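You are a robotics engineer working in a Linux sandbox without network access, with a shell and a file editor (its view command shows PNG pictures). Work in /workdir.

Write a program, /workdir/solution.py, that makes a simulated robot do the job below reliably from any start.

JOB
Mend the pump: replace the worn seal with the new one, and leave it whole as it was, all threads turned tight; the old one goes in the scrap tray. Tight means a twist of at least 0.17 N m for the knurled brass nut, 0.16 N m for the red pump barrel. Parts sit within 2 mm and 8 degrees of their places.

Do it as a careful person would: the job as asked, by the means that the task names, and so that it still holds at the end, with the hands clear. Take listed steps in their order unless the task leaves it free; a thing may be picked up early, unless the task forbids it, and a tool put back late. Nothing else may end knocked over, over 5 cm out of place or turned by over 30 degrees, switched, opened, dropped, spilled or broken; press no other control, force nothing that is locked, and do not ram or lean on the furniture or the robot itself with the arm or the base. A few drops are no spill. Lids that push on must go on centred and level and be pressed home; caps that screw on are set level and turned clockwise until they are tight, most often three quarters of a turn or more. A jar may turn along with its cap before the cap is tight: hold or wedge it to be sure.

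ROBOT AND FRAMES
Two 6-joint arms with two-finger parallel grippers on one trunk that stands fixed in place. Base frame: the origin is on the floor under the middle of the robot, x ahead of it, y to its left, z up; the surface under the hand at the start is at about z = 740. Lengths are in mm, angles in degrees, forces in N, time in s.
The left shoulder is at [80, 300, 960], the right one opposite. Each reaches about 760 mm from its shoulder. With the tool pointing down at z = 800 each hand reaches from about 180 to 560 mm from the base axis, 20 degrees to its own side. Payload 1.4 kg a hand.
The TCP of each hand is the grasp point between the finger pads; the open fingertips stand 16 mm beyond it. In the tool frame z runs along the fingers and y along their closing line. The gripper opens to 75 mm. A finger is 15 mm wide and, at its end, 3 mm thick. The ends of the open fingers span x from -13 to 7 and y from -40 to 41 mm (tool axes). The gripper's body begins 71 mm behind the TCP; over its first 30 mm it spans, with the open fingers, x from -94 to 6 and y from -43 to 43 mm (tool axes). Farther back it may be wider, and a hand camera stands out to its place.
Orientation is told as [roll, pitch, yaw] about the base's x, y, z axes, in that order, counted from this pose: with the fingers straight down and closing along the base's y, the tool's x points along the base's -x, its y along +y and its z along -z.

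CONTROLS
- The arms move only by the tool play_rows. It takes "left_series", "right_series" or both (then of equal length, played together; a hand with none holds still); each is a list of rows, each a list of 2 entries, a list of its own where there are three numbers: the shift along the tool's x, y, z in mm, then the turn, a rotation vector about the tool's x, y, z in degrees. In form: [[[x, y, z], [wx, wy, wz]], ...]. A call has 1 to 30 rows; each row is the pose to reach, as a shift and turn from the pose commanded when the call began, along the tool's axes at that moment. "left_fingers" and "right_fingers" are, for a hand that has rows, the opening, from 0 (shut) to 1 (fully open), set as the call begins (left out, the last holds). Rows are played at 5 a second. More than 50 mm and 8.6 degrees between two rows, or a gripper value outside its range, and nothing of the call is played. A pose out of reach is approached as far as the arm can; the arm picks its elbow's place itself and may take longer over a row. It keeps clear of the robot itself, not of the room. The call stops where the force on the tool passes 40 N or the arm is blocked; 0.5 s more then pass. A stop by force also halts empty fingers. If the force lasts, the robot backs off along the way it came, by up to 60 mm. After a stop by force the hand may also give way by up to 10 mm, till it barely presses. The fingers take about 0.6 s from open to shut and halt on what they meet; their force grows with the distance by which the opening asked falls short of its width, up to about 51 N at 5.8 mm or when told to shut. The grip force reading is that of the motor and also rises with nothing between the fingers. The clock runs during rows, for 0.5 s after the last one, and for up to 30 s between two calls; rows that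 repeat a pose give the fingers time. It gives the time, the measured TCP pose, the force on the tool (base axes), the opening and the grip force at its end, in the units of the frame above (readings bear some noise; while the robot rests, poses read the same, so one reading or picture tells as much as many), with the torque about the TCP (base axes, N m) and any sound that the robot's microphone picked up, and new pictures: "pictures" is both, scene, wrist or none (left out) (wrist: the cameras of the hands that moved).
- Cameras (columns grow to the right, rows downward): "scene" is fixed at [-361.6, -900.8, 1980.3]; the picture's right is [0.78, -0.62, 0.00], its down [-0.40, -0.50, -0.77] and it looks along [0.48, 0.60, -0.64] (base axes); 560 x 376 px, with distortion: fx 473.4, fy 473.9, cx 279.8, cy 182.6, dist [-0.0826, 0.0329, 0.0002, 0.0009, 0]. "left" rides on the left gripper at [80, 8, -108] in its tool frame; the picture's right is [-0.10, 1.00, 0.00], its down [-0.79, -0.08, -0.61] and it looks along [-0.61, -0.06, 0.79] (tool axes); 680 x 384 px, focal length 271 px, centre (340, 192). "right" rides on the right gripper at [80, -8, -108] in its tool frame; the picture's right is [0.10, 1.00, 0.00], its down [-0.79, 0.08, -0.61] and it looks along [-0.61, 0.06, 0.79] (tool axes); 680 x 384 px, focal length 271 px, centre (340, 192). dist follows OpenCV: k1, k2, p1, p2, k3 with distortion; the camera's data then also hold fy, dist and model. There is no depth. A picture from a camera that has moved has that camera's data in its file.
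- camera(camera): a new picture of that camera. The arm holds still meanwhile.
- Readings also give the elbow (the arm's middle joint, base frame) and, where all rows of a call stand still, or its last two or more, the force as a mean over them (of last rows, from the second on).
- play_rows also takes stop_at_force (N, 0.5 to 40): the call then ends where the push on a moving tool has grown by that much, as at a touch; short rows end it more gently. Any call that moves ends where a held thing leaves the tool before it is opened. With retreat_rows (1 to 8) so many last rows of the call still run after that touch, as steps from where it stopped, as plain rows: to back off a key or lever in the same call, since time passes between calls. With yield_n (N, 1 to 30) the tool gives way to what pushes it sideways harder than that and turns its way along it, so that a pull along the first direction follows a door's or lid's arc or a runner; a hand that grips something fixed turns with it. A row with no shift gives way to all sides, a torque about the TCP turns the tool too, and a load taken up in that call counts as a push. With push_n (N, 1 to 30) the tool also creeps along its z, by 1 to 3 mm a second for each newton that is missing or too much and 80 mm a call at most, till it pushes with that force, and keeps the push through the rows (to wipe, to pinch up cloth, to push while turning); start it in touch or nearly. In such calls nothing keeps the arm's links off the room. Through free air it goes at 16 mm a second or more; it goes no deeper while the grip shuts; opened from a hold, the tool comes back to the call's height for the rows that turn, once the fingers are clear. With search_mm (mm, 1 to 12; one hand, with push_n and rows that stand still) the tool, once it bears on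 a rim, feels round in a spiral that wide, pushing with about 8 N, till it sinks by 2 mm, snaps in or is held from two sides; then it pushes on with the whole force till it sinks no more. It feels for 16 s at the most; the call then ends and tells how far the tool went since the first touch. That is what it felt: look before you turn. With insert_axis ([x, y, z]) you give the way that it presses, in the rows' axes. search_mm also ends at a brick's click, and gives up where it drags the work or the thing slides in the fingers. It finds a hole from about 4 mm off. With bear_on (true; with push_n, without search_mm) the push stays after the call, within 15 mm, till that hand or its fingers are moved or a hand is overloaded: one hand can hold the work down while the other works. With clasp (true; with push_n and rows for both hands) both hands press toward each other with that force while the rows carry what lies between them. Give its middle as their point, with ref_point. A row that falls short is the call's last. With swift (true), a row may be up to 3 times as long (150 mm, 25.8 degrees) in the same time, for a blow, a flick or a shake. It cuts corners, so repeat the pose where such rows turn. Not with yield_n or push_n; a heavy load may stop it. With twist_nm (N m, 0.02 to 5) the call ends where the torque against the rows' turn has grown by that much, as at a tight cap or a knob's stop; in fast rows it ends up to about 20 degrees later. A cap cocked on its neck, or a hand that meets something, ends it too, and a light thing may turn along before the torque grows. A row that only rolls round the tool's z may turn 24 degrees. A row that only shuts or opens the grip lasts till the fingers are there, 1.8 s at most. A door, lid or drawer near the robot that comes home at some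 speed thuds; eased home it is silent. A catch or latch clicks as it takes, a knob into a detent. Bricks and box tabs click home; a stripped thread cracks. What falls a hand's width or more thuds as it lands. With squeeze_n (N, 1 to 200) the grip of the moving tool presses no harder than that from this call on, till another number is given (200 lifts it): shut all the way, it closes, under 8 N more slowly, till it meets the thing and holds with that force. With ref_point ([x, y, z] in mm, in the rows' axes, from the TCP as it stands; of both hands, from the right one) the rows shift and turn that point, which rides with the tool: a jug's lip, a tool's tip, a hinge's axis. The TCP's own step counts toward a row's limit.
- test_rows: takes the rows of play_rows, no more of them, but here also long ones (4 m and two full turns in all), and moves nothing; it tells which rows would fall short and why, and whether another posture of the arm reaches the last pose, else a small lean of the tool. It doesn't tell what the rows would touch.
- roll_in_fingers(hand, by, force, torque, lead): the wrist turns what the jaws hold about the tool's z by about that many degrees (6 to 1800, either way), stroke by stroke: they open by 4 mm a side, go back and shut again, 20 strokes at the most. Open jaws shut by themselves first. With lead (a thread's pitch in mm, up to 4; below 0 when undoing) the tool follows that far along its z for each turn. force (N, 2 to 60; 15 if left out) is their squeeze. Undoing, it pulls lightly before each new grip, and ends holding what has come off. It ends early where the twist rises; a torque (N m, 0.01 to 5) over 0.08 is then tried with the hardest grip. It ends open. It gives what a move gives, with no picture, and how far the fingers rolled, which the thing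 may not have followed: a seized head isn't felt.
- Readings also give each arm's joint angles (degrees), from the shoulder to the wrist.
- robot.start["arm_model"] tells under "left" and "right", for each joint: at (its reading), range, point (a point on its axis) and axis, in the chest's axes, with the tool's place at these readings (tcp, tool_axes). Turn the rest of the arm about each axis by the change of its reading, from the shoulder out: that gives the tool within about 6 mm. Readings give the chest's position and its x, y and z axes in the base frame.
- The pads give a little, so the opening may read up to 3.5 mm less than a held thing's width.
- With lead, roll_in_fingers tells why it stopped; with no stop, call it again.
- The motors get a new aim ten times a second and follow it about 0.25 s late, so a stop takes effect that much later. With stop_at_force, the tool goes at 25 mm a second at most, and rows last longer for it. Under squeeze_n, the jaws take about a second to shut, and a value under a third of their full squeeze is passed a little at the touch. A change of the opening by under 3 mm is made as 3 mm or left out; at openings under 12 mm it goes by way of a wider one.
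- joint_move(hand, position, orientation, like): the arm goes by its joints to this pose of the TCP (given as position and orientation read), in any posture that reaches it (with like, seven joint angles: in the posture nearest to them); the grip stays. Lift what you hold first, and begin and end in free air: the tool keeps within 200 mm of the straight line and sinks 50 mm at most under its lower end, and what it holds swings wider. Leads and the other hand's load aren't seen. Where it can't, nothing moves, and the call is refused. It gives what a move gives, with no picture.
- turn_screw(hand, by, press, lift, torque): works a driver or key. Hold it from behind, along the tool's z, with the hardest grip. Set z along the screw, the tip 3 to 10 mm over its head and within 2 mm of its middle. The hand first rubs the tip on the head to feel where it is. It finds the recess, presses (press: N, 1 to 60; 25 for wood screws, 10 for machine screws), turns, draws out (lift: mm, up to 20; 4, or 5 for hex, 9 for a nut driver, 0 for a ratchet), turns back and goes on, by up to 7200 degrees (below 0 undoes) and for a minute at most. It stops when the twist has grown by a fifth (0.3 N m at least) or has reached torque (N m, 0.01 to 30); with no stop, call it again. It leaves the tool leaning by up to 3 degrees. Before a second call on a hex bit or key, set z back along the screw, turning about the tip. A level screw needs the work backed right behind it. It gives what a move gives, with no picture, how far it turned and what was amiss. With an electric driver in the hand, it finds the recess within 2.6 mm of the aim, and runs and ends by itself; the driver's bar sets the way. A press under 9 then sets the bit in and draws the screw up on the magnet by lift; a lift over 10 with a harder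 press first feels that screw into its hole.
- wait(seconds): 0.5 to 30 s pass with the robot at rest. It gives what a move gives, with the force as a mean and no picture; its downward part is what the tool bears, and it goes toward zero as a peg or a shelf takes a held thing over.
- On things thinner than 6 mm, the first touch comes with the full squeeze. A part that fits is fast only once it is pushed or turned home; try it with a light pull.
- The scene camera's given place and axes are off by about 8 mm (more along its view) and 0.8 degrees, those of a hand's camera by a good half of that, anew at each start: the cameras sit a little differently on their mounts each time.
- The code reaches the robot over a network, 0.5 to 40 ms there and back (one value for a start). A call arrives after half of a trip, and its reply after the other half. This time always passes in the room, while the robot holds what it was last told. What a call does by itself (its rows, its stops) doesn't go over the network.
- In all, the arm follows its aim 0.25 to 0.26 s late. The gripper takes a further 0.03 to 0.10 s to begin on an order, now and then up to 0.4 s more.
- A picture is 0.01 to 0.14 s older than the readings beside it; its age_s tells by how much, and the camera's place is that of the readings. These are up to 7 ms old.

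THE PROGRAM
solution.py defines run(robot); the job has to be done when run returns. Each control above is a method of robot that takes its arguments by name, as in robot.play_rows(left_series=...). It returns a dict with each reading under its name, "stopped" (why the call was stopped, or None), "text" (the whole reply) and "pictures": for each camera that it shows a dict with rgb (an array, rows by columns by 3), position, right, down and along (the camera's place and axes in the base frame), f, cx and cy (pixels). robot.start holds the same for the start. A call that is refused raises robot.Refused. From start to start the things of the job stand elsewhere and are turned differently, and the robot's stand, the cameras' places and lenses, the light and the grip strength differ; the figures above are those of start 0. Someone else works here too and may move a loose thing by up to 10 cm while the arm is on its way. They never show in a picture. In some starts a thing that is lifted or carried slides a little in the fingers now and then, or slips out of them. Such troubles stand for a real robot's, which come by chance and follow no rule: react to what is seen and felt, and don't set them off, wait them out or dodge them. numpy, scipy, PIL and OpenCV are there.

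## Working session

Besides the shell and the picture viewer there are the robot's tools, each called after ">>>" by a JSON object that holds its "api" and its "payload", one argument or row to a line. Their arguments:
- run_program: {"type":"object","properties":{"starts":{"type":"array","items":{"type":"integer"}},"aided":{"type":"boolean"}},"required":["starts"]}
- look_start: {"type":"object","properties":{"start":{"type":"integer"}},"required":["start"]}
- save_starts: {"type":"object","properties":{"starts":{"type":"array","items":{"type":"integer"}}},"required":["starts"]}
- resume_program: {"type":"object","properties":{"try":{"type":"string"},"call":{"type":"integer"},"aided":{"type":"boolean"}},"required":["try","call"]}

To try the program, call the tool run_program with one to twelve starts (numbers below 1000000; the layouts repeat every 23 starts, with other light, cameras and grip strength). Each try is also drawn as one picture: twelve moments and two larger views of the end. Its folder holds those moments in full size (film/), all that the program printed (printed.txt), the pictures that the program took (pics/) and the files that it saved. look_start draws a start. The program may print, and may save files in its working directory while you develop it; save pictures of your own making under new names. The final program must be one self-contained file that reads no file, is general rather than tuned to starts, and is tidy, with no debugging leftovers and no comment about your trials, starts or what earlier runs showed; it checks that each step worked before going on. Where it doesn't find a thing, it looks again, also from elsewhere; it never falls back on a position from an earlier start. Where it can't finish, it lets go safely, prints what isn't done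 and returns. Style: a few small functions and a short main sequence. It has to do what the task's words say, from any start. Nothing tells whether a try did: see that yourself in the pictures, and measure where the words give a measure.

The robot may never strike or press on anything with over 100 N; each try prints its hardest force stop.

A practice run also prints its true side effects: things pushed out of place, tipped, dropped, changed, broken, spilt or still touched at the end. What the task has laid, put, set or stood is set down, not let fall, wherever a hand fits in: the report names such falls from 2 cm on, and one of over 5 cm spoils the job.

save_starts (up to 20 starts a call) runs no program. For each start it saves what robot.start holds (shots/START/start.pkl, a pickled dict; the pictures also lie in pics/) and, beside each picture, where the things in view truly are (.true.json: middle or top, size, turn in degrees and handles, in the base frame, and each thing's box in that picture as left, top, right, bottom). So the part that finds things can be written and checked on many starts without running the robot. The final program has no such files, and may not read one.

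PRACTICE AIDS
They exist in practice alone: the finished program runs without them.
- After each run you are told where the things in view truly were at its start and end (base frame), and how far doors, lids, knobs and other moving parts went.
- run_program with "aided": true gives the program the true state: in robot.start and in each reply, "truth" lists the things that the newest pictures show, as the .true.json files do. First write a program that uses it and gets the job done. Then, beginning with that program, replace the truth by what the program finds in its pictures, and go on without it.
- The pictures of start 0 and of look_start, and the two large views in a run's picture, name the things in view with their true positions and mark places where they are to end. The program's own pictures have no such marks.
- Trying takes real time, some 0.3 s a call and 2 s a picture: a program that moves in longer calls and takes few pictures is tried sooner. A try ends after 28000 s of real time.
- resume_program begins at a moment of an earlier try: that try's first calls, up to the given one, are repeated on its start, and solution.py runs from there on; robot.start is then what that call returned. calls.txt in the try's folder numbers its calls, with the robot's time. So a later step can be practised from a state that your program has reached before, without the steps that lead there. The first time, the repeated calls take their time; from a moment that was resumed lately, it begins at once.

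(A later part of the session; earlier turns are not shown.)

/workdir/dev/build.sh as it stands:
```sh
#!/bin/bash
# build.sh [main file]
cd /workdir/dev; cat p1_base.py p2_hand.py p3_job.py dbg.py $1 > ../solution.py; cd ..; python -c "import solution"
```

>>> {"api": "run_program", "payload": {
  "starts": [100,101,102,103,104,105,106,107,108,109,110,111],
  "aided": false
}}

```text
start 100: the program ran to its end; ended at 1235 s after 739 calls; force stops 0; side effects: none; picture: runs/057_start100/film.png
truly, at the start (base frame, mm): new seal middle [468.0, 2.0, 745.0], turned 102.0 degrees; red pump barrel middle [477.0, 155.0, 854.0], turned -90.0 degrees; scrap top [552.0, -31.0, 744.0], turned 8.0 degrees; front orange clip middle [432.0, -383.0, 776.0], turned to 80.0 degrees (shut 0.0, open 80.0); brush wheel middle [437.0, -240.0, 756.0], turned -75.0 degrees; blue cleaner tub middle [461.0, -375.0, 764.0], turned -90.0 degrees; back orange clip middle [512.0, -383.0, 776.0], turned to 80.0 degrees (shut 0.0, open 80.0); brush wheel middle [517.0, -250.0, 756.0], turned -84.0 degrees; paddle wheel middle [512.0, -185.0, 756.0], turned -100.0 degrees; black handle middle [470.0, -130.0, 751.0], turned -86.0 degrees; yellow sponge middle [437.0, -500.0, 767.0], turned -76.0 degrees; clear cleaner lid middle [517.0, -565.0, 758.0], turned -87.0 degrees; leaflet middle [726.0, -375.0, 873.0], turned -90.0 degrees; scrap tray middle [552.0, -31.0, 751.0], turned 8.0 degrees; leaflet middle [789.0, 98.0, 873.0], turned -87.0 degrees
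truly, at the end (base frame, mm): red pump barrel middle [477.0, 155.0, 854.0], turned -22.0 degrees; worn seal middle [554.0, -37.0, 749.0], turned -119.0 degrees; scrap top [552.0, -31.0, 744.0], turned 8.0 degrees; front orange clip middle [432.0, -383.0, 776.0], turned to 80.0 degrees (shut 0.0, open 80.0); blue cleaner tub middle [461.0, -375.0, 764.0], turned -90.0 degrees; brush wheel middle [437.0, -240.0, 756.0], turned -75.0 degrees; yellow sponge middle [437.0, -500.0, 767.0], turned -76.0 degrees; back orange clip middle [512.0, -383.0, 776.0], turned to 80.0 degrees (shut 0.0, open 80.0); brush wheel middle [517.0, -250.0, 756.0], turned -84.0 degrees; paddle wheel middle [512.0, -185.0, 756.0], turned -100.0 degrees; black handle middle [470.0, -130.0, 751.0], turned -86.0 degrees; clear cleaner lid middle [517.0, -565.0, 758.0], turned -87.0 degrees; sixteen tooth sprocket middle [351.0, -694.0, 777.0], turned -119.0 degrees; thirteen tooth sprocket middle [445.0, -702.0, 777.0], turned -112.0 degrees; leaflet middle [726.0, -375.0, 873.0], turned -90.0 degrees
truly, parts that move: front orange clip turns from 0 (shut) to 80 (open) degrees: 80 at the start, 80 to 80 on the way, 80 at the end; back orange clip turns from 0 (shut) to 80 (open) degrees: 80 at the start, 80 to 80 on the way, 80 at the end
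The new seal is on, 0.4 mm from its place.
The spreader is on, 0.0 mm from its place.
The nut is tight, at 0.32 N m.
The nut is on, 0.4 mm from its place.
The barrel is tight, at 0.40 N m.
Setback: the barrel is not home
The barrel is tight, at 0.42 N m.
The barrel is on, 1.1 mm from its place.
The pump is mended.

start 101: the program ran to its end; ended at 1106 s after 659 calls; force stops 0; side effects: none; picture: runs/057_start101/film.png
truly, at the start (base frame, mm): new seal middle [450.0, -93.0, 745.0], turned -74.0 degrees; red pump barrel middle [477.0, 105.0, 854.0], turned -90.0 degrees; scrap top [366.0, 78.0, 744.0], turned -177.0 degrees; brush wheel middle [437.0, -290.0, 756.0], turned -75.0 degrees; front orange clip middle [432.0, -433.0, 776.0], turned to 80.0 degrees (shut 0.0, open 80.0); brush wheel middle [517.0, -300.0, 756.0], turned -84.0 degrees; paddle wheel middle [512.0, -235.0, 756.0], turned -100.0 degrees; black handle middle [470.0, -180.0, 751.0], turned -86.0 degrees; blue cleaner tub middle [461.0, -425.0, 764.0], turned -90.0 degrees; back orange clip middle [512.0, -433.0, 776.0], turned to 80.0 degrees (shut 0.0, open 80.0); scrap tray middle [366.0, 78.0, 751.0], turned -177.0 degrees; yellow sponge middle [437.0, -550.0, 767.0], turned -76.0 degrees; leaflet middle [726.0, -425.0, 873.0], turned -90.0 degrees; leaflet middle [664.0, 54.0, 873.0], turned -83.0 degrees; clear cleaner lid middle [517.0, -615.0, 758.0], turned -87.0 degrees
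truly, at the end (base frame, mm): red pump barrel middle [477.0, 105.0, 854.0], turned -22.0 degrees; worn seal middle [364.0, 71.0, 749.0], turned -138.0 degrees; scrap top [366.0, 77.0, 744.0], turned -177.0 degrees; front orange clip middle [432.0, -433.0, 776.0], turned to 80.0 degrees (shut 0.0, open 80.0); brush wheel middle [437.0, -290.0, 756.0], turned -75.0 degrees; blue cleaner tub middle [461.0, -425.0, 764.0], turned -90.0 degrees; back orange clip middle [512.0, -433.0, 776.0], turned to 80.0 degrees (shut 0.0, open 80.0); brush wheel middle [517.0, -300.0, 756.0], turned -84.0 degrees; paddle wheel middle [512.0, -235.0, 756.0], turned -100.0 degrees; yellow sponge middle [437.0, -550.0, 767.0], turned -76.0 degrees; black handle middle [470.0, -180.0, 751.0], turned -86.0 degrees; scrap tray middle [366.0, 77.0, 751.0], turned -177.0 degrees; clear cleaner lid middle [517.0, -615.0, 758.0], turned -87.0 degrees; leaflet middle [726.0, -425.0, 873.0], turned -90.0 degrees
truly, parts that move: front orange clip turns from 0 (shut) to 80 (open) degrees: 80 at the start, 80 to 80 on the way, 80 at the end; back orange clip turns from 0 (shut) to 80 (open) degrees: 80 at the start, 80 to 80 on the way, 80 at the end
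The new seal is on, 0.3 mm from its place.
The spreader is on, 0.0 mm from its place.
The nut is tight, at 0.29 N m.
The nut is on, 0.3 mm from its place.
The barrel is tight, at 0.50 N m.
The barrel is on, 0.3 mm from its place.
The pump is mended.

start 102: the program ran to its end; ended at 557 s after 313 calls; force stops 1, the hardest at 40 N; side effects: none; picture: runs/057_start102/film.png
truly, at the start (base frame, mm): new seal middle [495.0, -21.0, 745.0], turned -29.0 degrees; red pump barrel middle [477.0, 105.0, 854.0], turned -90.0 degrees; scrap top [315.0, -16.0, 744.0], turned 153.0 degrees; brush wheel middle [437.0, -290.0, 756.0], turned -75.0 degrees; front orange clip middle [432.0, -433.0, 776.0], turned to 80.0 degrees (shut 0.0, open 80.0); brush wheel middle [517.0, -300.0, 756.0], turned -84.0 degrees; paddle wheel middle [512.0, -235.0, 756.0], turned -100.0 degrees; blue cleaner tub middle [461.0, -425.0, 764.0], turned -90.0 degrees; black handle middle [470.0, -180.0, 751.0], turned -86.0 degrees; back orange clip middle [512.0, -433.0, 776.0], turned to 80.0 degrees (shut 0.0, open 80.0); yellow sponge middle [437.0, -550.0, 767.0], turned -76.0 degrees; scrap tray middle [315.0, -16.0, 751.0], turned 153.0 degrees; leaflet middle [726.0, -425.0, 873.0], turned -90.0 degrees; clear cleaner lid middle [517.0, -615.0, 758.0], turned -87.0 degrees; leaflet middle [755.0, 90.0, 873.0], turned -82.0 degrees
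truly, at the end (base frame, mm): new seal middle [495.0, -21.0, 745.0], turned -29.0 degrees; white spreader middle [325.0, 102.0, 748.0], turned -138.0 degrees; knurled brass nut middle [317.0, 180.0, 744.0], turned -66.0 degrees; red pump barrel middle [393.0, 353.0, 804.0], turned -5.0 degrees; worn seal middle [360.0, 222.0, 745.0], turned -54.0 degrees; scrap top [315.0, -16.0, 744.0], turned 153.0 degrees; front orange clip middle [432.0, -433.0, 776.0], turned to 80.0 degrees (shut 0.0, open 80.0); brush wheel middle [437.0, -290.0, 756.0], turned -75.0 degrees; blue cleaner tub middle [461.0, -425.0, 764.0], turned -90.0 degrees; back orange clip middle [512.0, -433.0, 776.0], turned to 80.0 degrees (shut 0.0, open 80.0); brush wheel middle [517.0, -300.0, 756.0], turned -84.0 degrees; yellow sponge middle [437.0, -550.0, 767.0], turned -76.0 degrees; paddle wheel middle [512.0, -235.0, 756.0], turned -100.0 degrees; black handle middle [470.0, -180.0, 751.0], turned -86.0 degrees; scrap tray middle [315.0, -16.0, 751.0], turned 153.0 degrees; clear cleaner lid middle [517.0, -615.0, 758.0], turned -87.0 degrees
truly, parts that move: front orange clip turns from 0 (shut) to 80 (open) degrees: 80 at the start, 80 to 80 on the way, 80 at the end; back orange clip turns from 0 (shut) to 80 (open) degrees: 80 at the start, 80 to 80 on the way, 80 at the end
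Stopped: the scrap tray is not found. Not done: take off the worn seal, put on the new seal, put on the spreader, put on the nut, put on the barrel

start 103: the program ran to its end; ended at 1113 s after 668 calls; force stops 0; side effects: none; picture: runs/057_start103/film.png
truly, at the start (base frame, mm): new seal middle [545.0, -15.0, 745.0], turned -47.0 degrees; red pump barrel middle [477.0, 105.0, 854.0], turned -90.0 degrees; scrap top [370.0, -38.0, 744.0], turned -134.0 degrees; brush wheel middle [437.0, -290.0, 756.0], turned -75.0 degrees; front orange clip middle [432.0, -433.0, 776.0], turned to 80.0 degrees (shut 0.0, open 80.0); brush wheel middle [517.0, -300.0, 756.0], turned -84.0 degrees; paddle wheel middle [512.0, -235.0, 756.0], turned -100.0 degrees; black handle middle [470.0, -180.0, 751.0], turned -86.0 degrees; blue cleaner tub middle [461.0, -425.0, 764.0], turned -90.0 degrees; back orange clip middle [512.0, -433.0, 776.0], turned to 80.0 degrees (shut 0.0, open 80.0); yellow sponge middle [437.0, -550.0, 767.0], turned -76.0 degrees; scrap tray middle [370.0, -38.0, 751.0], turned -134.0 degrees; leaflet middle [726.0, -425.0, 873.0], turned -90.0 degrees; clear cleaner lid middle [517.0, -615.0, 758.0], turned -87.0 degrees; leaflet middle [764.0, 46.0, 873.0], turned -80.0 degrees
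truly, at the end (base frame, mm): red pump barrel middle [477.0, 105.0, 854.0], turned -20.0 degrees; worn seal middle [370.0, -43.0, 749.0], turned -134.0 degrees; scrap top [372.0, -37.0, 744.0], turned -134.0 degrees; front orange clip middle [432.0, -433.0, 776.0], turned to 80.0 degrees (shut 0.0, open 80.0); brush wheel middle [437.0, -290.0, 756.0], turned -75.0 degrees; blue cleaner tub middle [461.0, -425.0, 764.0], turned -90.0 degrees; back orange clip middle [512.0, -433.0, 776.0], turned to 80.0 degrees (shut 0.0, open 80.0); brush wheel middle [517.0, -300.0, 756.0], turned -84.0 degrees; yellow sponge middle [437.0, -550.0, 767.0], turned -76.0 degrees; paddle wheel middle [512.0, -235.0, 756.0], turned -100.0 degrees; black handle middle [470.0, -180.0, 751.0], turned -86.0 degrees; scrap tray middle [372.0, -37.0, 751.0], turned -134.0 degrees; clear cleaner lid middle [517.0, -615.0, 758.0], turned -87.0 degrees; leaflet middle [726.0, -425.0, 873.0], turned -90.0 degrees; sixteen tooth sprocket middle [351.0, -744.0, 777.0], turned -119.0 degrees; twenty-one tooth sprocket middle [239.0, -746.0, 777.0], turned -107.0 degrees
truly, parts that move: front orange clip turns from 0 (shut) to 80 (open) degrees: 80 at the start, 80 to 80 on the way, 80 at the end; back orange clip turns from 0 (shut) to 80 (open) degrees: 80 at the start, 80 to 80 on the way, 80 at the end
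The new seal is on, 0.5 mm from its place.
The spreader is on, 0.1 mm from its place.
The nut is tight, at 0.31 N m.
The nut is on, 0.4 mm from its place.
The barrel is tight, at 0.38 N m.
The barrel is on, 0.2 mm from its place.
The pump is mended.

start 104: the program ran to its end; ended at 1248 s after 735 calls; force stops 0; side effects: none; picture: runs/057_start104/film.png
truly, at the start (base frame, mm): new seal middle [343.0, 26.0, 745.0], turned 102.0 degrees; red pump barrel middle [477.0, 105.0, 854.0], turned -90.0 degrees; scrap top [451.0, -69.0, 744.0], turned -146.0 degrees; brush wheel middle [437.0, -290.0, 756.0], turned -75.0 degrees; front orange clip middle [432.0, -433.0, 776.0], turned to 80.0 degrees (shut 0.0, open 80.0); brush wheel middle [517.0, -300.0, 756.0], turned -84.0 degrees; paddle wheel middle [512.0, -235.0, 756.0], turned -100.0 degrees; black handle middle [470.0, -180.0, 751.0], turned -86.0 degrees; blue cleaner tub middle [461.0, -425.0, 764.0], turned -90.0 degrees; back orange clip middle [512.0, -433.0, 776.0], turned to 80.0 degrees (shut 0.0, open 80.0); scrap tray middle [451.0, -69.0, 751.0], turned -146.0 degrees; yellow sponge middle [437.0, -550.0, 767.0], turned -76.0 degrees; leaflet middle [667.0, 221.0, 873.0], turned -79.0 degrees; leaflet middle [726.0, -425.0, 873.0], turned -90.0 degrees; clear cleaner lid middle [517.0, -615.0, 758.0], turned -87.0 degrees
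truly, at the end (base frame, mm): red pump barrel middle [477.0, 105.0, 854.0], turned -20.0 degrees; worn seal middle [447.0, -87.0, 749.0], turned -125.0 degrees; scrap top [448.0, -71.0, 744.0], turned -146.0 degrees; front orange clip middle [432.0, -433.0, 776.0], turned to 80.0 degrees (shut 0.0, open 80.0); brush wheel middle [437.0, -290.0, 756.0], turned -75.0 degrees; blue cleaner tub middle [461.0, -425.0, 764.0], turned -90.0 degrees; back orange clip middle [512.0, -433.0, 776.0], turned to 80.0 degrees (shut 0.0, open 80.0); brush wheel middle [517.0, -300.0, 756.0], turned -84.0 degrees; paddle wheel middle [512.0, -235.0, 756.0], turned -100.0 degrees; black handle middle [470.0, -180.0, 751.0], turned -86.0 degrees; yellow sponge middle [437.0, -550.0, 767.0], turned -76.0 degrees; scrap tray middle [448.0, -71.0, 751.0], turned -146.0 degrees; clear cleaner lid middle [517.0, -615.0, 758.0], turned -87.0 degrees; leaflet middle [667.0, 221.0, 873.0], turned -79.0 degrees; leaflet middle [726.0, -425.0, 873.0], turned -90.0 degrees
truly, parts that move: front orange clip turns from 0 (shut) to 80 (open) degrees: 80 at the start, 80 to 80 on the way, 80 at the end; back orange clip turns from 0 (shut) to 80 (open) degrees: 80 at the start, 80 to 80 on the way, 80 at the end
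The new seal is on, 0.3 mm from its place.
The spreader is on, 0.7 mm from its place.
Setback: the nut is not in the fingers
The nut is tight, at 0.29 N m.
The nut is on, 0.2 mm from its place.
The barrel is tight, at 0.29 N m.
The barrel is on, 0.2 mm from its place.
The pump is mended.

start 105: the program ran to its end; ended at 1168 s after 702 calls; force stops 0; side effects: none; picture: runs/057_start105/film.png
truly, at the start (base frame, mm): new seal middle [490.0, -38.0, 745.0], turned 125.0 degrees; red pump barrel middle [477.0, 105.0, 854.0], turned -90.0 degrees; scrap top [388.0, -1.0, 744.0], turned 57.0 degrees; brush wheel middle [437.0, -290.0, 756.0], turned -75.0 degrees; brush wheel middle [517.0, -300.0, 756.0], turned -84.0 degrees; front orange clip middle [432.0, -433.0, 776.0], turned to 80.0 degrees (shut 0.0, open 80.0); paddle wheel middle [512.0, -235.0, 756.0], turned -100.0 degrees; black handle middle [470.0, -180.0, 751.0], turned -86.0 degrees; blue cleaner tub middle [461.0, -425.0, 764.0], turned -90.0 degrees; back orange clip middle [512.0, -433.0, 776.0], turned to 80.0 degrees (shut 0.0, open 80.0); leaflet middle [657.0, 212.0, 873.0], turned -94.0 degrees; yellow sponge middle [437.0, -550.0, 767.0], turned -76.0 degrees; scrap tray middle [388.0, -1.0, 751.0], turned 57.0 degrees; leaflet middle [726.0, -425.0, 873.0], turned -90.0 degrees; clear cleaner lid middle [517.0, -615.0, 758.0], turned -87.0 degrees
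truly, at the end (base frame, mm): red pump barrel middle [477.0, 105.0, 854.0], turned -18.0 degrees; worn seal middle [397.0, -10.0, 749.0], turned -123.0 degrees; scrap top [388.0, -1.0, 744.0], turned 57.0 degrees; brush wheel middle [437.0, -290.0, 756.0], turned -75.0 degrees; front orange clip middle [432.0, -433.0, 776.0], turned to 80.0 degrees (shut 0.0, open 80.0); blue cleaner tub middle [461.0, -425.0, 764.0], turned -90.0 degrees; back orange clip middle [512.0, -433.0, 776.0], turned to 80.0 degrees (shut 0.0, open 80.0); brush wheel middle [517.0, -300.0, 756.0], turned -84.0 degrees; paddle wheel middle [512.0, -235.0, 756.0], turned -100.0 degrees; black handle middle [470.0, -180.0, 751.0], turned -86.0 degrees; yellow sponge middle [437.0, -550.0, 767.0], turned -76.0 degrees; scrap tray middle [388.0, -1.0, 751.0], turned 57.0 degrees; leaflet middle [657.0, 212.0, 873.0], turned -94.0 degrees; clear cleaner lid middle [517.0, -615.0, 758.0], turned -87.0 degrees; leaflet middle [726.0, -425.0, 873.0], turned -90.0 degrees
truly, parts that move: front orange clip turns from 0 (shut) to 80 (open) degrees: 80 at the start, 80 to 80 on the way, 80 at the end; back orange clip turns from 0 (shut) to 80 (open) degrees: 80 at the start, 80 to 80 on the way, 80 at the end
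The new seal is on, 0.4 mm from its place.
The spreader is on, 0.1 mm from its place.
Setback: the nut is not in the fingers
The nut is tight, at 0.32 N m.
The nut is on, 0.2 mm from its place.
The barrel is tight, at 0.29 N m.
The barrel is on, 0.3 mm from its place.
The pump is mended.

start 106: the program ran to its end; ended at 1245 s after 771 calls; force stops 0; side effects: none; picture: runs/057_start106/film.png
truly, at the start (base frame, mm): new seal middle [350.0, 142.0, 745.0], turned -89.0 degrees; red pump barrel middle [477.0, 105.0, 854.0], turned -90.0 degrees; scrap top [472.0, -49.0, 744.0], turned 148.0 degrees; brush wheel middle [437.0, -290.0, 756.0], turned -75.0 degrees; front orange clip middle [432.0, -433.0, 776.0], turned to 80.0 degrees (shut 0.0, open 80.0); brush wheel middle [517.0, -300.0, 756.0], turned -84.0 degrees; paddle wheel middle [512.0, -235.0, 756.0], turned -100.0 degrees; blue cleaner tub middle [461.0, -425.0, 764.0], turned -90.0 degrees; black handle middle [470.0, -180.0, 751.0], turned -86.0 degrees; back orange clip middle [512.0, -433.0, 776.0], turned to 80.0 degrees (shut 0.0, open 80.0); yellow sponge middle [437.0, -550.0, 767.0], turned -76.0 degrees; scrap tray middle [472.0, -49.0, 751.0], turned 148.0 degrees; leaflet middle [726.0, -425.0, 873.0], turned -90.0 degrees; leaflet middle [681.0, 93.0, 873.0], turned -96.0 degrees; clear cleaner lid middle [517.0, -615.0, 758.0], turned -87.0 degrees
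truly, at the end (base frame, mm): red pump barrel middle [477.0, 105.0, 854.0], turned -12.0 degrees; worn seal middle [475.0, -51.0, 749.0], turned -120.0 degrees; scrap top [472.0, -49.0, 744.0], turned 148.0 degrees; front orange clip middle [432.0, -433.0, 776.0], turned to 80.0 degrees (shut 0.0, open 80.0); brush wheel middle [437.0, -290.0, 756.0], turned -75.0 degrees; blue cleaner tub middle [461.0, -425.0, 764.0], turned -90.0 degrees; back orange clip middle [512.0, -433.0, 776.0], turned to 80.0 degrees (shut 0.0, open 80.0); brush wheel middle [517.0, -300.0, 756.0], turned -84.0 degrees; paddle wheel middle [512.0, -235.0, 756.0], turned -100.0 degrees; black handle middle [470.0, -180.0, 751.0], turned -86.0 degrees; yellow sponge middle [437.0, -550.0, 767.0], turned -76.0 degrees; scrap tray middle [472.0, -49.0, 751.0], turned 148.0 degrees; clear cleaner lid middle [517.0, -615.0, 758.0], turned -87.0 degrees; leaflet middle [726.0, -425.0, 873.0], turned -90.0 degrees; sixteen tooth sprocket middle [351.0, -744.0, 777.0], turned -119.0 degrees
truly, parts that move: front orange clip turns from 0 (shut) to 80 (open) degrees: 80 at the start, 80 to 80 on the way, 80 at the end; back orange clip turns from 0 (shut) to 80 (open) degrees: 80 at the start, 80 to 80 on the way, 80 at the end
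The new seal is on, 0.4 mm from its place.
The spreader is on, 0.1 mm from its place.
Setback: the nut is not in the fingers
The nut is tight, at 0.32 N m.
The nut is on, 0.2 mm from its place.
The barrel is tight, at 0.28 N m.
The barrel is on, 0.2 mm from its place.
The pump is mended.

start 107: the program ran to its end; ended at 1125 s after 685 calls; force stops 0; side effects: none; picture: runs/057_start107/film.png
truly, at the start (base frame, mm): new seal middle [349.0, -19.0, 745.0], turned 148.0 degrees; red pump barrel middle [477.0, 105.0, 854.0], turned -90.0 degrees; scrap top [525.0, -35.0, 744.0], turned -60.0 degrees; brush wheel middle [437.0, -290.0, 756.0], turned -75.0 degrees; brush wheel middle [517.0, -300.0, 756.0], turned -84.0 degrees; front orange clip middle [432.0, -433.0, 776.0], turned to 80.0 degrees (shut 0.0, open 80.0); paddle wheel middle [512.0, -235.0, 756.0], turned -100.0 degrees; black handle middle [470.0, -180.0, 751.0], turned -86.0 degrees; blue cleaner tub middle [461.0, -425.0, 764.0], turned -90.0 degrees; back orange clip middle [512.0, -433.0, 776.0], turned to 80.0 degrees (shut 0.0, open 80.0); yellow sponge middle [437.0, -550.0, 767.0], turned -76.0 degrees; scrap tray middle [525.0, -35.0, 751.0], turned -60.0 degrees; leaflet middle [726.0, -425.0, 873.0], turned -90.0 degrees; clear cleaner lid middle [517.0, -615.0, 758.0], turned -87.0 degrees; leaflet middle [748.0, 44.0, 873.0], turned -104.0 degrees
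truly, at the end (base frame, mm): red pump barrel middle [477.0, 105.0, 854.0], turned -20.0 degrees; worn seal middle [555.0, -49.0, 749.0], turned -104.0 degrees; scrap top [532.0, -44.0, 744.0], turned -60.0 degrees; front orange clip middle [432.0, -433.0, 776.0], turned to 80.0 degrees (shut 0.0, open 80.0); brush wheel middle [437.0, -290.0, 756.0], turned -75.0 degrees; blue cleaner tub middle [461.0, -425.0, 764.0], turned -90.0 degrees; back orange clip middle [512.0, -433.0, 776.0], turned to 80.0 degrees (shut 0.0, open 80.0); brush wheel middle [517.0, -300.0, 756.0], turned -84.0 degrees; yellow sponge middle [437.0, -550.0, 767.0], turned -76.0 degrees; paddle wheel middle [512.0, -235.0, 756.0], turned -100.0 degrees; black handle middle [470.0, -180.0, 751.0], turned -86.0 degrees; clear cleaner lid middle [517.0, -615.0, 758.0], turned -87.0 degrees; scrap tray middle [532.0, -44.0, 751.0], turned -60.0 degrees; leaflet middle [726.0, -425.0, 873.0], turned -90.0 degrees
truly, parts that move: front orange clip turns from 0 (shut) to 80 (open) degrees: 80 at the start, 80 to 80 on the way, 80 at the end; back orange clip turns from 0 (shut) to 80 (open) degrees: 80 at the start, 80 to 80 on the way, 80 at the end
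The new seal is on, 0.4 mm from its place.
The spreader is on, 0.1 mm from its place.
The nut is tight, at 0.38 N m.
The nut is on, 0.4 mm from its place.
The barrel is tight, at 0.30 N m.
The barrel is on, 0.2 mm from its place.
The pump is mended.

start 108: the program ran to its end; ended at 1282 s after 792 calls; force stops 0; side effects: none; picture: runs/057_start108/film.png
truly, at the start (base frame, mm): new seal middle [581.0, 14.0, 745.0], turned 131.0 degrees; red pump barrel middle [477.0, 105.0, 854.0], turned -90.0 degrees; scrap top [459.0, -76.0, 744.0], turned 111.0 degrees; brush wheel middle [437.0, -290.0, 756.0], turned -75.0 degrees; brush wheel middle [517.0, -300.0, 756.0], turned -84.0 degrees; front orange clip middle [432.0, -433.0, 776.0], turned to 80.0 degrees (shut 0.0, open 80.0); paddle wheel middle [512.0, -235.0, 756.0], turned -100.0 degrees; black handle middle [470.0, -180.0, 751.0], turned -86.0 degrees; blue cleaner tub middle [461.0, -425.0, 764.0], turned -90.0 degrees; back orange clip middle [512.0, -433.0, 776.0], turned to 80.0 degrees (shut 0.0, open 80.0); scrap tray middle [459.0, -76.0, 751.0], turned 111.0 degrees; yellow sponge middle [437.0, -550.0, 767.0], turned -76.0 degrees; leaflet middle [726.0, -425.0, 873.0], turned -90.0 degrees; clear cleaner lid middle [517.0, -615.0, 758.0], turned -87.0 degrees; leaflet middle [772.0, 75.0, 873.0], turned -106.0 degrees
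truly, at the end (base frame, mm): red pump barrel middle [477.0, 105.0, 854.0], turned -20.0 degrees; worn seal middle [463.0, -81.0, 749.0], turned -129.0 degrees; scrap top [459.0, -76.0, 744.0], turned 111.0 degrees; front orange clip middle [432.0, -433.0, 776.0], turned to 80.0 degrees (shut 0.0, open 80.0); brush wheel middle [437.0, -290.0, 756.0], turned -75.0 degrees; blue cleaner tub middle [461.0, -425.0, 764.0], turned -90.0 degrees; back orange clip middle [512.0, -433.0, 776.0], turned to 80.0 degrees (shut 0.0, open 80.0); brush wheel middle [517.0, -300.0, 756.0], turned -84.0 degrees; yellow sponge middle [437.0, -550.0, 767.0], turned -76.0 degrees; paddle wheel middle [512.0, -235.0, 756.0], turned -100.0 degrees; black handle middle [470.0, -180.0, 751.0], turned -86.0 degrees; scrap tray middle [459.0, -76.0, 751.0], turned 111.0 degrees; clear cleaner lid middle [517.0, -615.0, 758.0], turned -87.0 degrees; leaflet middle [726.0, -425.0, 873.0], turned -90.0 degrees
truly, parts that move: front orange clip turns from 0 (shut) to 80 (open) degrees: 80 at the start, 80 to 80 on the way, 80 at the end; back orange clip turns from 0 (shut) to 80 (open) degrees: 80 at the start, 80 to 80 on the way, 80 at the end
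The new seal is on, 0.5 mm from its place.
The spreader is on, 0.2 mm from its place.
The nut is tight, at 0.29 N m.
The nut is on, 0.2 mm from its place.
The barrel is tight, at 0.34 N m.
The barrel is on, 0.3 mm from its place.
The pump is mended.

start 109: the program ran to its end; ended at 1193 s after 705 calls; force stops 0; side effects: none; picture: runs/057_start109/film.png
truly, at the start (base frame, mm): new seal middle [455.0, -77.0, 745.0], turned -33.0 degrees; red pump barrel middle [477.0, 105.0, 854.0], turned -90.0 degrees; scrap top [358.0, -103.0, 744.0], turned 180.0 degrees; brush wheel middle [437.0, -290.0, 756.0], turned -75.0 degrees; front orange clip middle [432.0, -433.0, 776.0], turned to 80.0 degrees (shut 0.0, open 80.0); brush wheel middle [517.0, -300.0, 756.0], turned -84.0 degrees; paddle wheel middle [512.0, -235.0, 756.0], turned -100.0 degrees; blue cleaner tub middle [461.0, -425.0, 764.0], turned -90.0 degrees; black handle middle [470.0, -180.0, 751.0], turned -86.0 degrees; back orange clip middle [512.0, -433.0, 776.0], turned to 80.0 degrees (shut 0.0, open 80.0); scrap tray middle [358.0, -103.0, 751.0], turned 180.0 degrees; yellow sponge middle [437.0, -550.0, 767.0], turned -76.0 degrees; leaflet middle [654.0, 175.0, 873.0], turned -91.0 degrees; leaflet middle [726.0, -425.0, 873.0], turned -90.0 degrees; clear cleaner lid middle [517.0, -615.0, 758.0], turned -87.0 degrees
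truly, at the end (base frame, mm): red pump barrel middle [477.0, 105.0, 854.0], turned -18.0 degrees; worn seal middle [355.0, -108.0, 749.0], turned -125.0 degrees; scrap top [358.0, -103.0, 744.0], turned 180.0 degrees; front orange clip middle [432.0, -433.0, 776.0], turned to 80.0 degrees (shut 0.0, open 80.0); brush wheel middle [437.0, -290.0, 756.0], turned -75.0 degrees; blue cleaner tub middle [461.0, -425.0, 764.0], turned -90.0 degrees; back orange clip middle [512.0, -433.0, 776.0], turned to 80.0 degrees (shut 0.0, open 80.0); brush wheel middle [517.0, -300.0, 756.0], turned -84.0 degrees; paddle wheel middle [512.0, -235.0, 756.0], turned -100.0 degrees; yellow sponge middle [437.0, -550.0, 767.0], turned -76.0 degrees; black handle middle [470.0, -180.0, 751.0], turned -86.0 degrees; scrap tray middle [358.0, -103.0, 751.0], turned 180.0 degrees; clear cleaner lid middle [517.0, -615.0, 758.0], turned -87.0 degrees; leaflet middle [654.0, 175.0, 873.0], turned -91.0 degrees; leaflet middle [726.0, -425.0, 873.0], turned -90.0 degrees
truly, parts that move: front orange clip turns from 0 (shut) to 80 (open) degrees: 80 at the start, 80 to 80 on the way, 80 at the end; back orange clip turns from 0 (shut) to 80 (open) degrees: 80 at the start, 80 to 80 on the way, 80 at the end
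The new seal is on, 0.4 mm from its place.
The spreader is on, 0.2 mm from its place.
The nut is tight, at 0.32 N m.
The nut is on, 0.2 mm from its place.
The barrel is tight, at 0.29 N m.
The barrel is on, 0.2 mm from its place.
The pump is mended.

start 110: the program ran to its end; ended at 1228 s after 742 calls; force stops 0; side effects: none; picture: runs/057_start110/film.png
truly, at the start (base frame, mm): new seal middle [484.0, -45.0, 745.0], turned 37.0 degrees; red pump barrel middle [477.0, 105.0, 854.0], turned -90.0 degrees; scrap top [561.0, 148.0, 744.0], turned -161.0 degrees; brush wheel middle [437.0, -290.0, 756.0], turned -75.0 degrees; front orange clip middle [432.0, -433.0, 776.0], turned to 80.0 degrees (shut 0.0, open 80.0); brush wheel middle [517.0, -300.0, 756.0], turned -84.0 degrees; paddle wheel middle [512.0, -235.0, 756.0], turned -100.0 degrees; blue cleaner tub middle [461.0, -425.0, 764.0], turned -90.0 degrees; black handle middle [470.0, -180.0, 751.0], turned -86.0 degrees; back orange clip middle [512.0, -433.0, 776.0], turned to 80.0 degrees (shut 0.0, open 80.0); scrap tray middle [561.0, 148.0, 751.0], turned -161.0 degrees; yellow sponge middle [437.0, -550.0, 767.0], turned -76.0 degrees; leaflet middle [726.0, -425.0, 873.0], turned -90.0 degrees; clear cleaner lid middle [517.0, -615.0, 758.0], turned -87.0 degrees; leaflet middle [757.0, 62.0, 873.0], turned -99.0 degrees
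truly, at the end (base frame, mm): red pump barrel middle [477.0, 105.0, 854.0], turned -22.0 degrees; worn seal middle [561.0, 147.0, 749.0], turned -100.0 degrees; scrap top [561.0, 148.0, 744.0], turned -161.0 degrees; front orange clip middle [432.0, -433.0, 776.0], turned to 80.0 degrees (shut 0.0, open 80.0); brush wheel middle [437.0, -290.0, 756.0], turned -75.0 degrees; blue cleaner tub middle [461.0, -425.0, 764.0], turned -90.0 degrees; back orange clip middle [512.0, -433.0, 776.0], turned to 80.0 degrees (shut 0.0, open 80.0); brush wheel middle [517.0, -300.0, 756.0], turned -84.0 degrees; paddle wheel middle [512.0, -235.0, 756.0], turned -100.0 degrees; yellow sponge middle [437.0, -550.0, 767.0], turned -76.0 degrees; black handle middle [470.0, -180.0, 751.0], turned -86.0 degrees; scrap tray middle [561.0, 148.0, 751.0], turned -161.0 degrees; clear cleaner lid middle [517.0, -615.0, 758.0], turned -87.0 degrees; leaflet middle [726.0, -425.0, 873.0], turned -90.0 degrees
truly, parts that move: front orange clip turns from 0 (shut) to 80 (open) degrees: 80 at the start, 80 to 80 on the way, 80 at the end; back orange clip turns from 0 (shut) to 80 (open) degrees: 80 at the start, 80 to 80 on the way, 80 at the end
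The new seal is on, 0.5 mm from its place.
The spreader is on, 0.1 mm from its place.
The nut is tight, at 0.31 N m.
The nut is on, 0.3 mm from its place.
The barrel is tight, at 0.38 N m.
The barrel is on, 0.4 mm from its place.
The pump is mended.

start 111: the program ran to its end; ended at 1118 s after 661 calls; force stops 0; side effects: none; picture: runs/057_start111/film.png
truly, at the start (base frame, mm): new seal middle [507.0, -90.0, 745.0], turned -175.0 degrees; red pump barrel middle [477.0, 105.0, 854.0], turned -90.0 degrees; scrap top [329.0, -32.0, 744.0], turned -36.0 degrees; brush wheel middle [437.0, -290.0, 756.0], turned -75.0 degrees; brush wheel middle [517.0, -300.0, 756.0], turned -84.0 degrees; front orange clip middle [432.0, -433.0, 776.0], turned to 80.0 degrees (shut 0.0, open 80.0); paddle wheel middle [512.0, -235.0, 756.0], turned -100.0 degrees; black handle middle [470.0, -180.0, 751.0], turned -86.0 degrees; blue cleaner tub middle [461.0, -425.0, 764.0], turned -90.0 degrees; back orange clip middle [512.0, -433.0, 776.0], turned to 80.0 degrees (shut 0.0, open 80.0); yellow sponge middle [437.0, -550.0, 767.0], turned -76.0 degrees; scrap tray middle [329.0, -32.0, 751.0], turned -36.0 degrees; leaflet middle [720.0, 204.0, 873.0], turned -77.0 degrees; leaflet middle [726.0, -425.0, 873.0], turned -90.0 degrees; clear cleaner lid middle [517.0, -615.0, 758.0], turned -87.0 degrees
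truly, at the end (base frame, mm): red pump barrel middle [477.0, 105.0, 854.0], turned -21.0 degrees; worn seal middle [327.0, -34.0, 749.0], turned -135.0 degrees; scrap top [329.0, -32.0, 744.0], turned -36.0 degrees; front orange clip middle [432.0, -433.0, 776.0], turned to 80.0 degrees (shut 0.0, open 80.0); brush wheel middle [437.0, -290.0, 756.0], turned -75.0 degrees; blue cleaner tub middle [461.0, -425.0, 764.0], turned -90.0 degrees; back orange clip middle [512.0, -433.0, 776.0], turned to 80.0 degrees (shut 0.0, open 80.0); brush wheel middle [517.0, -300.0, 756.0], turned -84.0 degrees; yellow sponge middle [437.0, -550.0, 767.0], turned -76.0 degrees; paddle wheel middle [512.0, -235.0, 756.0], turned -100.0 degrees; black handle middle [470.0, -180.0, 751.0], turned -86.0 degrees; scrap tray middle [329.0, -32.0, 751.0], turned -36.0 degrees; clear cleaner lid middle [517.0, -615.0, 758.0], turned -87.0 degrees; leaflet middle [726.0, -425.0, 873.0], turned -90.0 degrees; leaflet middle [720.0, 204.0, 873.0], turned -77.0 degrees
truly, parts that move: front orange clip turns from 0 (shut) to 80 (open) degrees: 80 at the start, 80 to 80 on the way, 80 at the end; back orange clip turns from 0 (shut) to 80 (open) degrees: 80 at the start, 80 to 80 on the way, 80 at the end
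The new seal is on, 0.5 mm from its place.
The spreader is on, 0.2 mm from its place.
The nut is tight, at 0.29 N m.
The nut is on, 0.5 mm from its place.
The barrel is tight, at 0.54 N m.
The barrel is on, 0.2 mm from its place.
The pump is mended.
```

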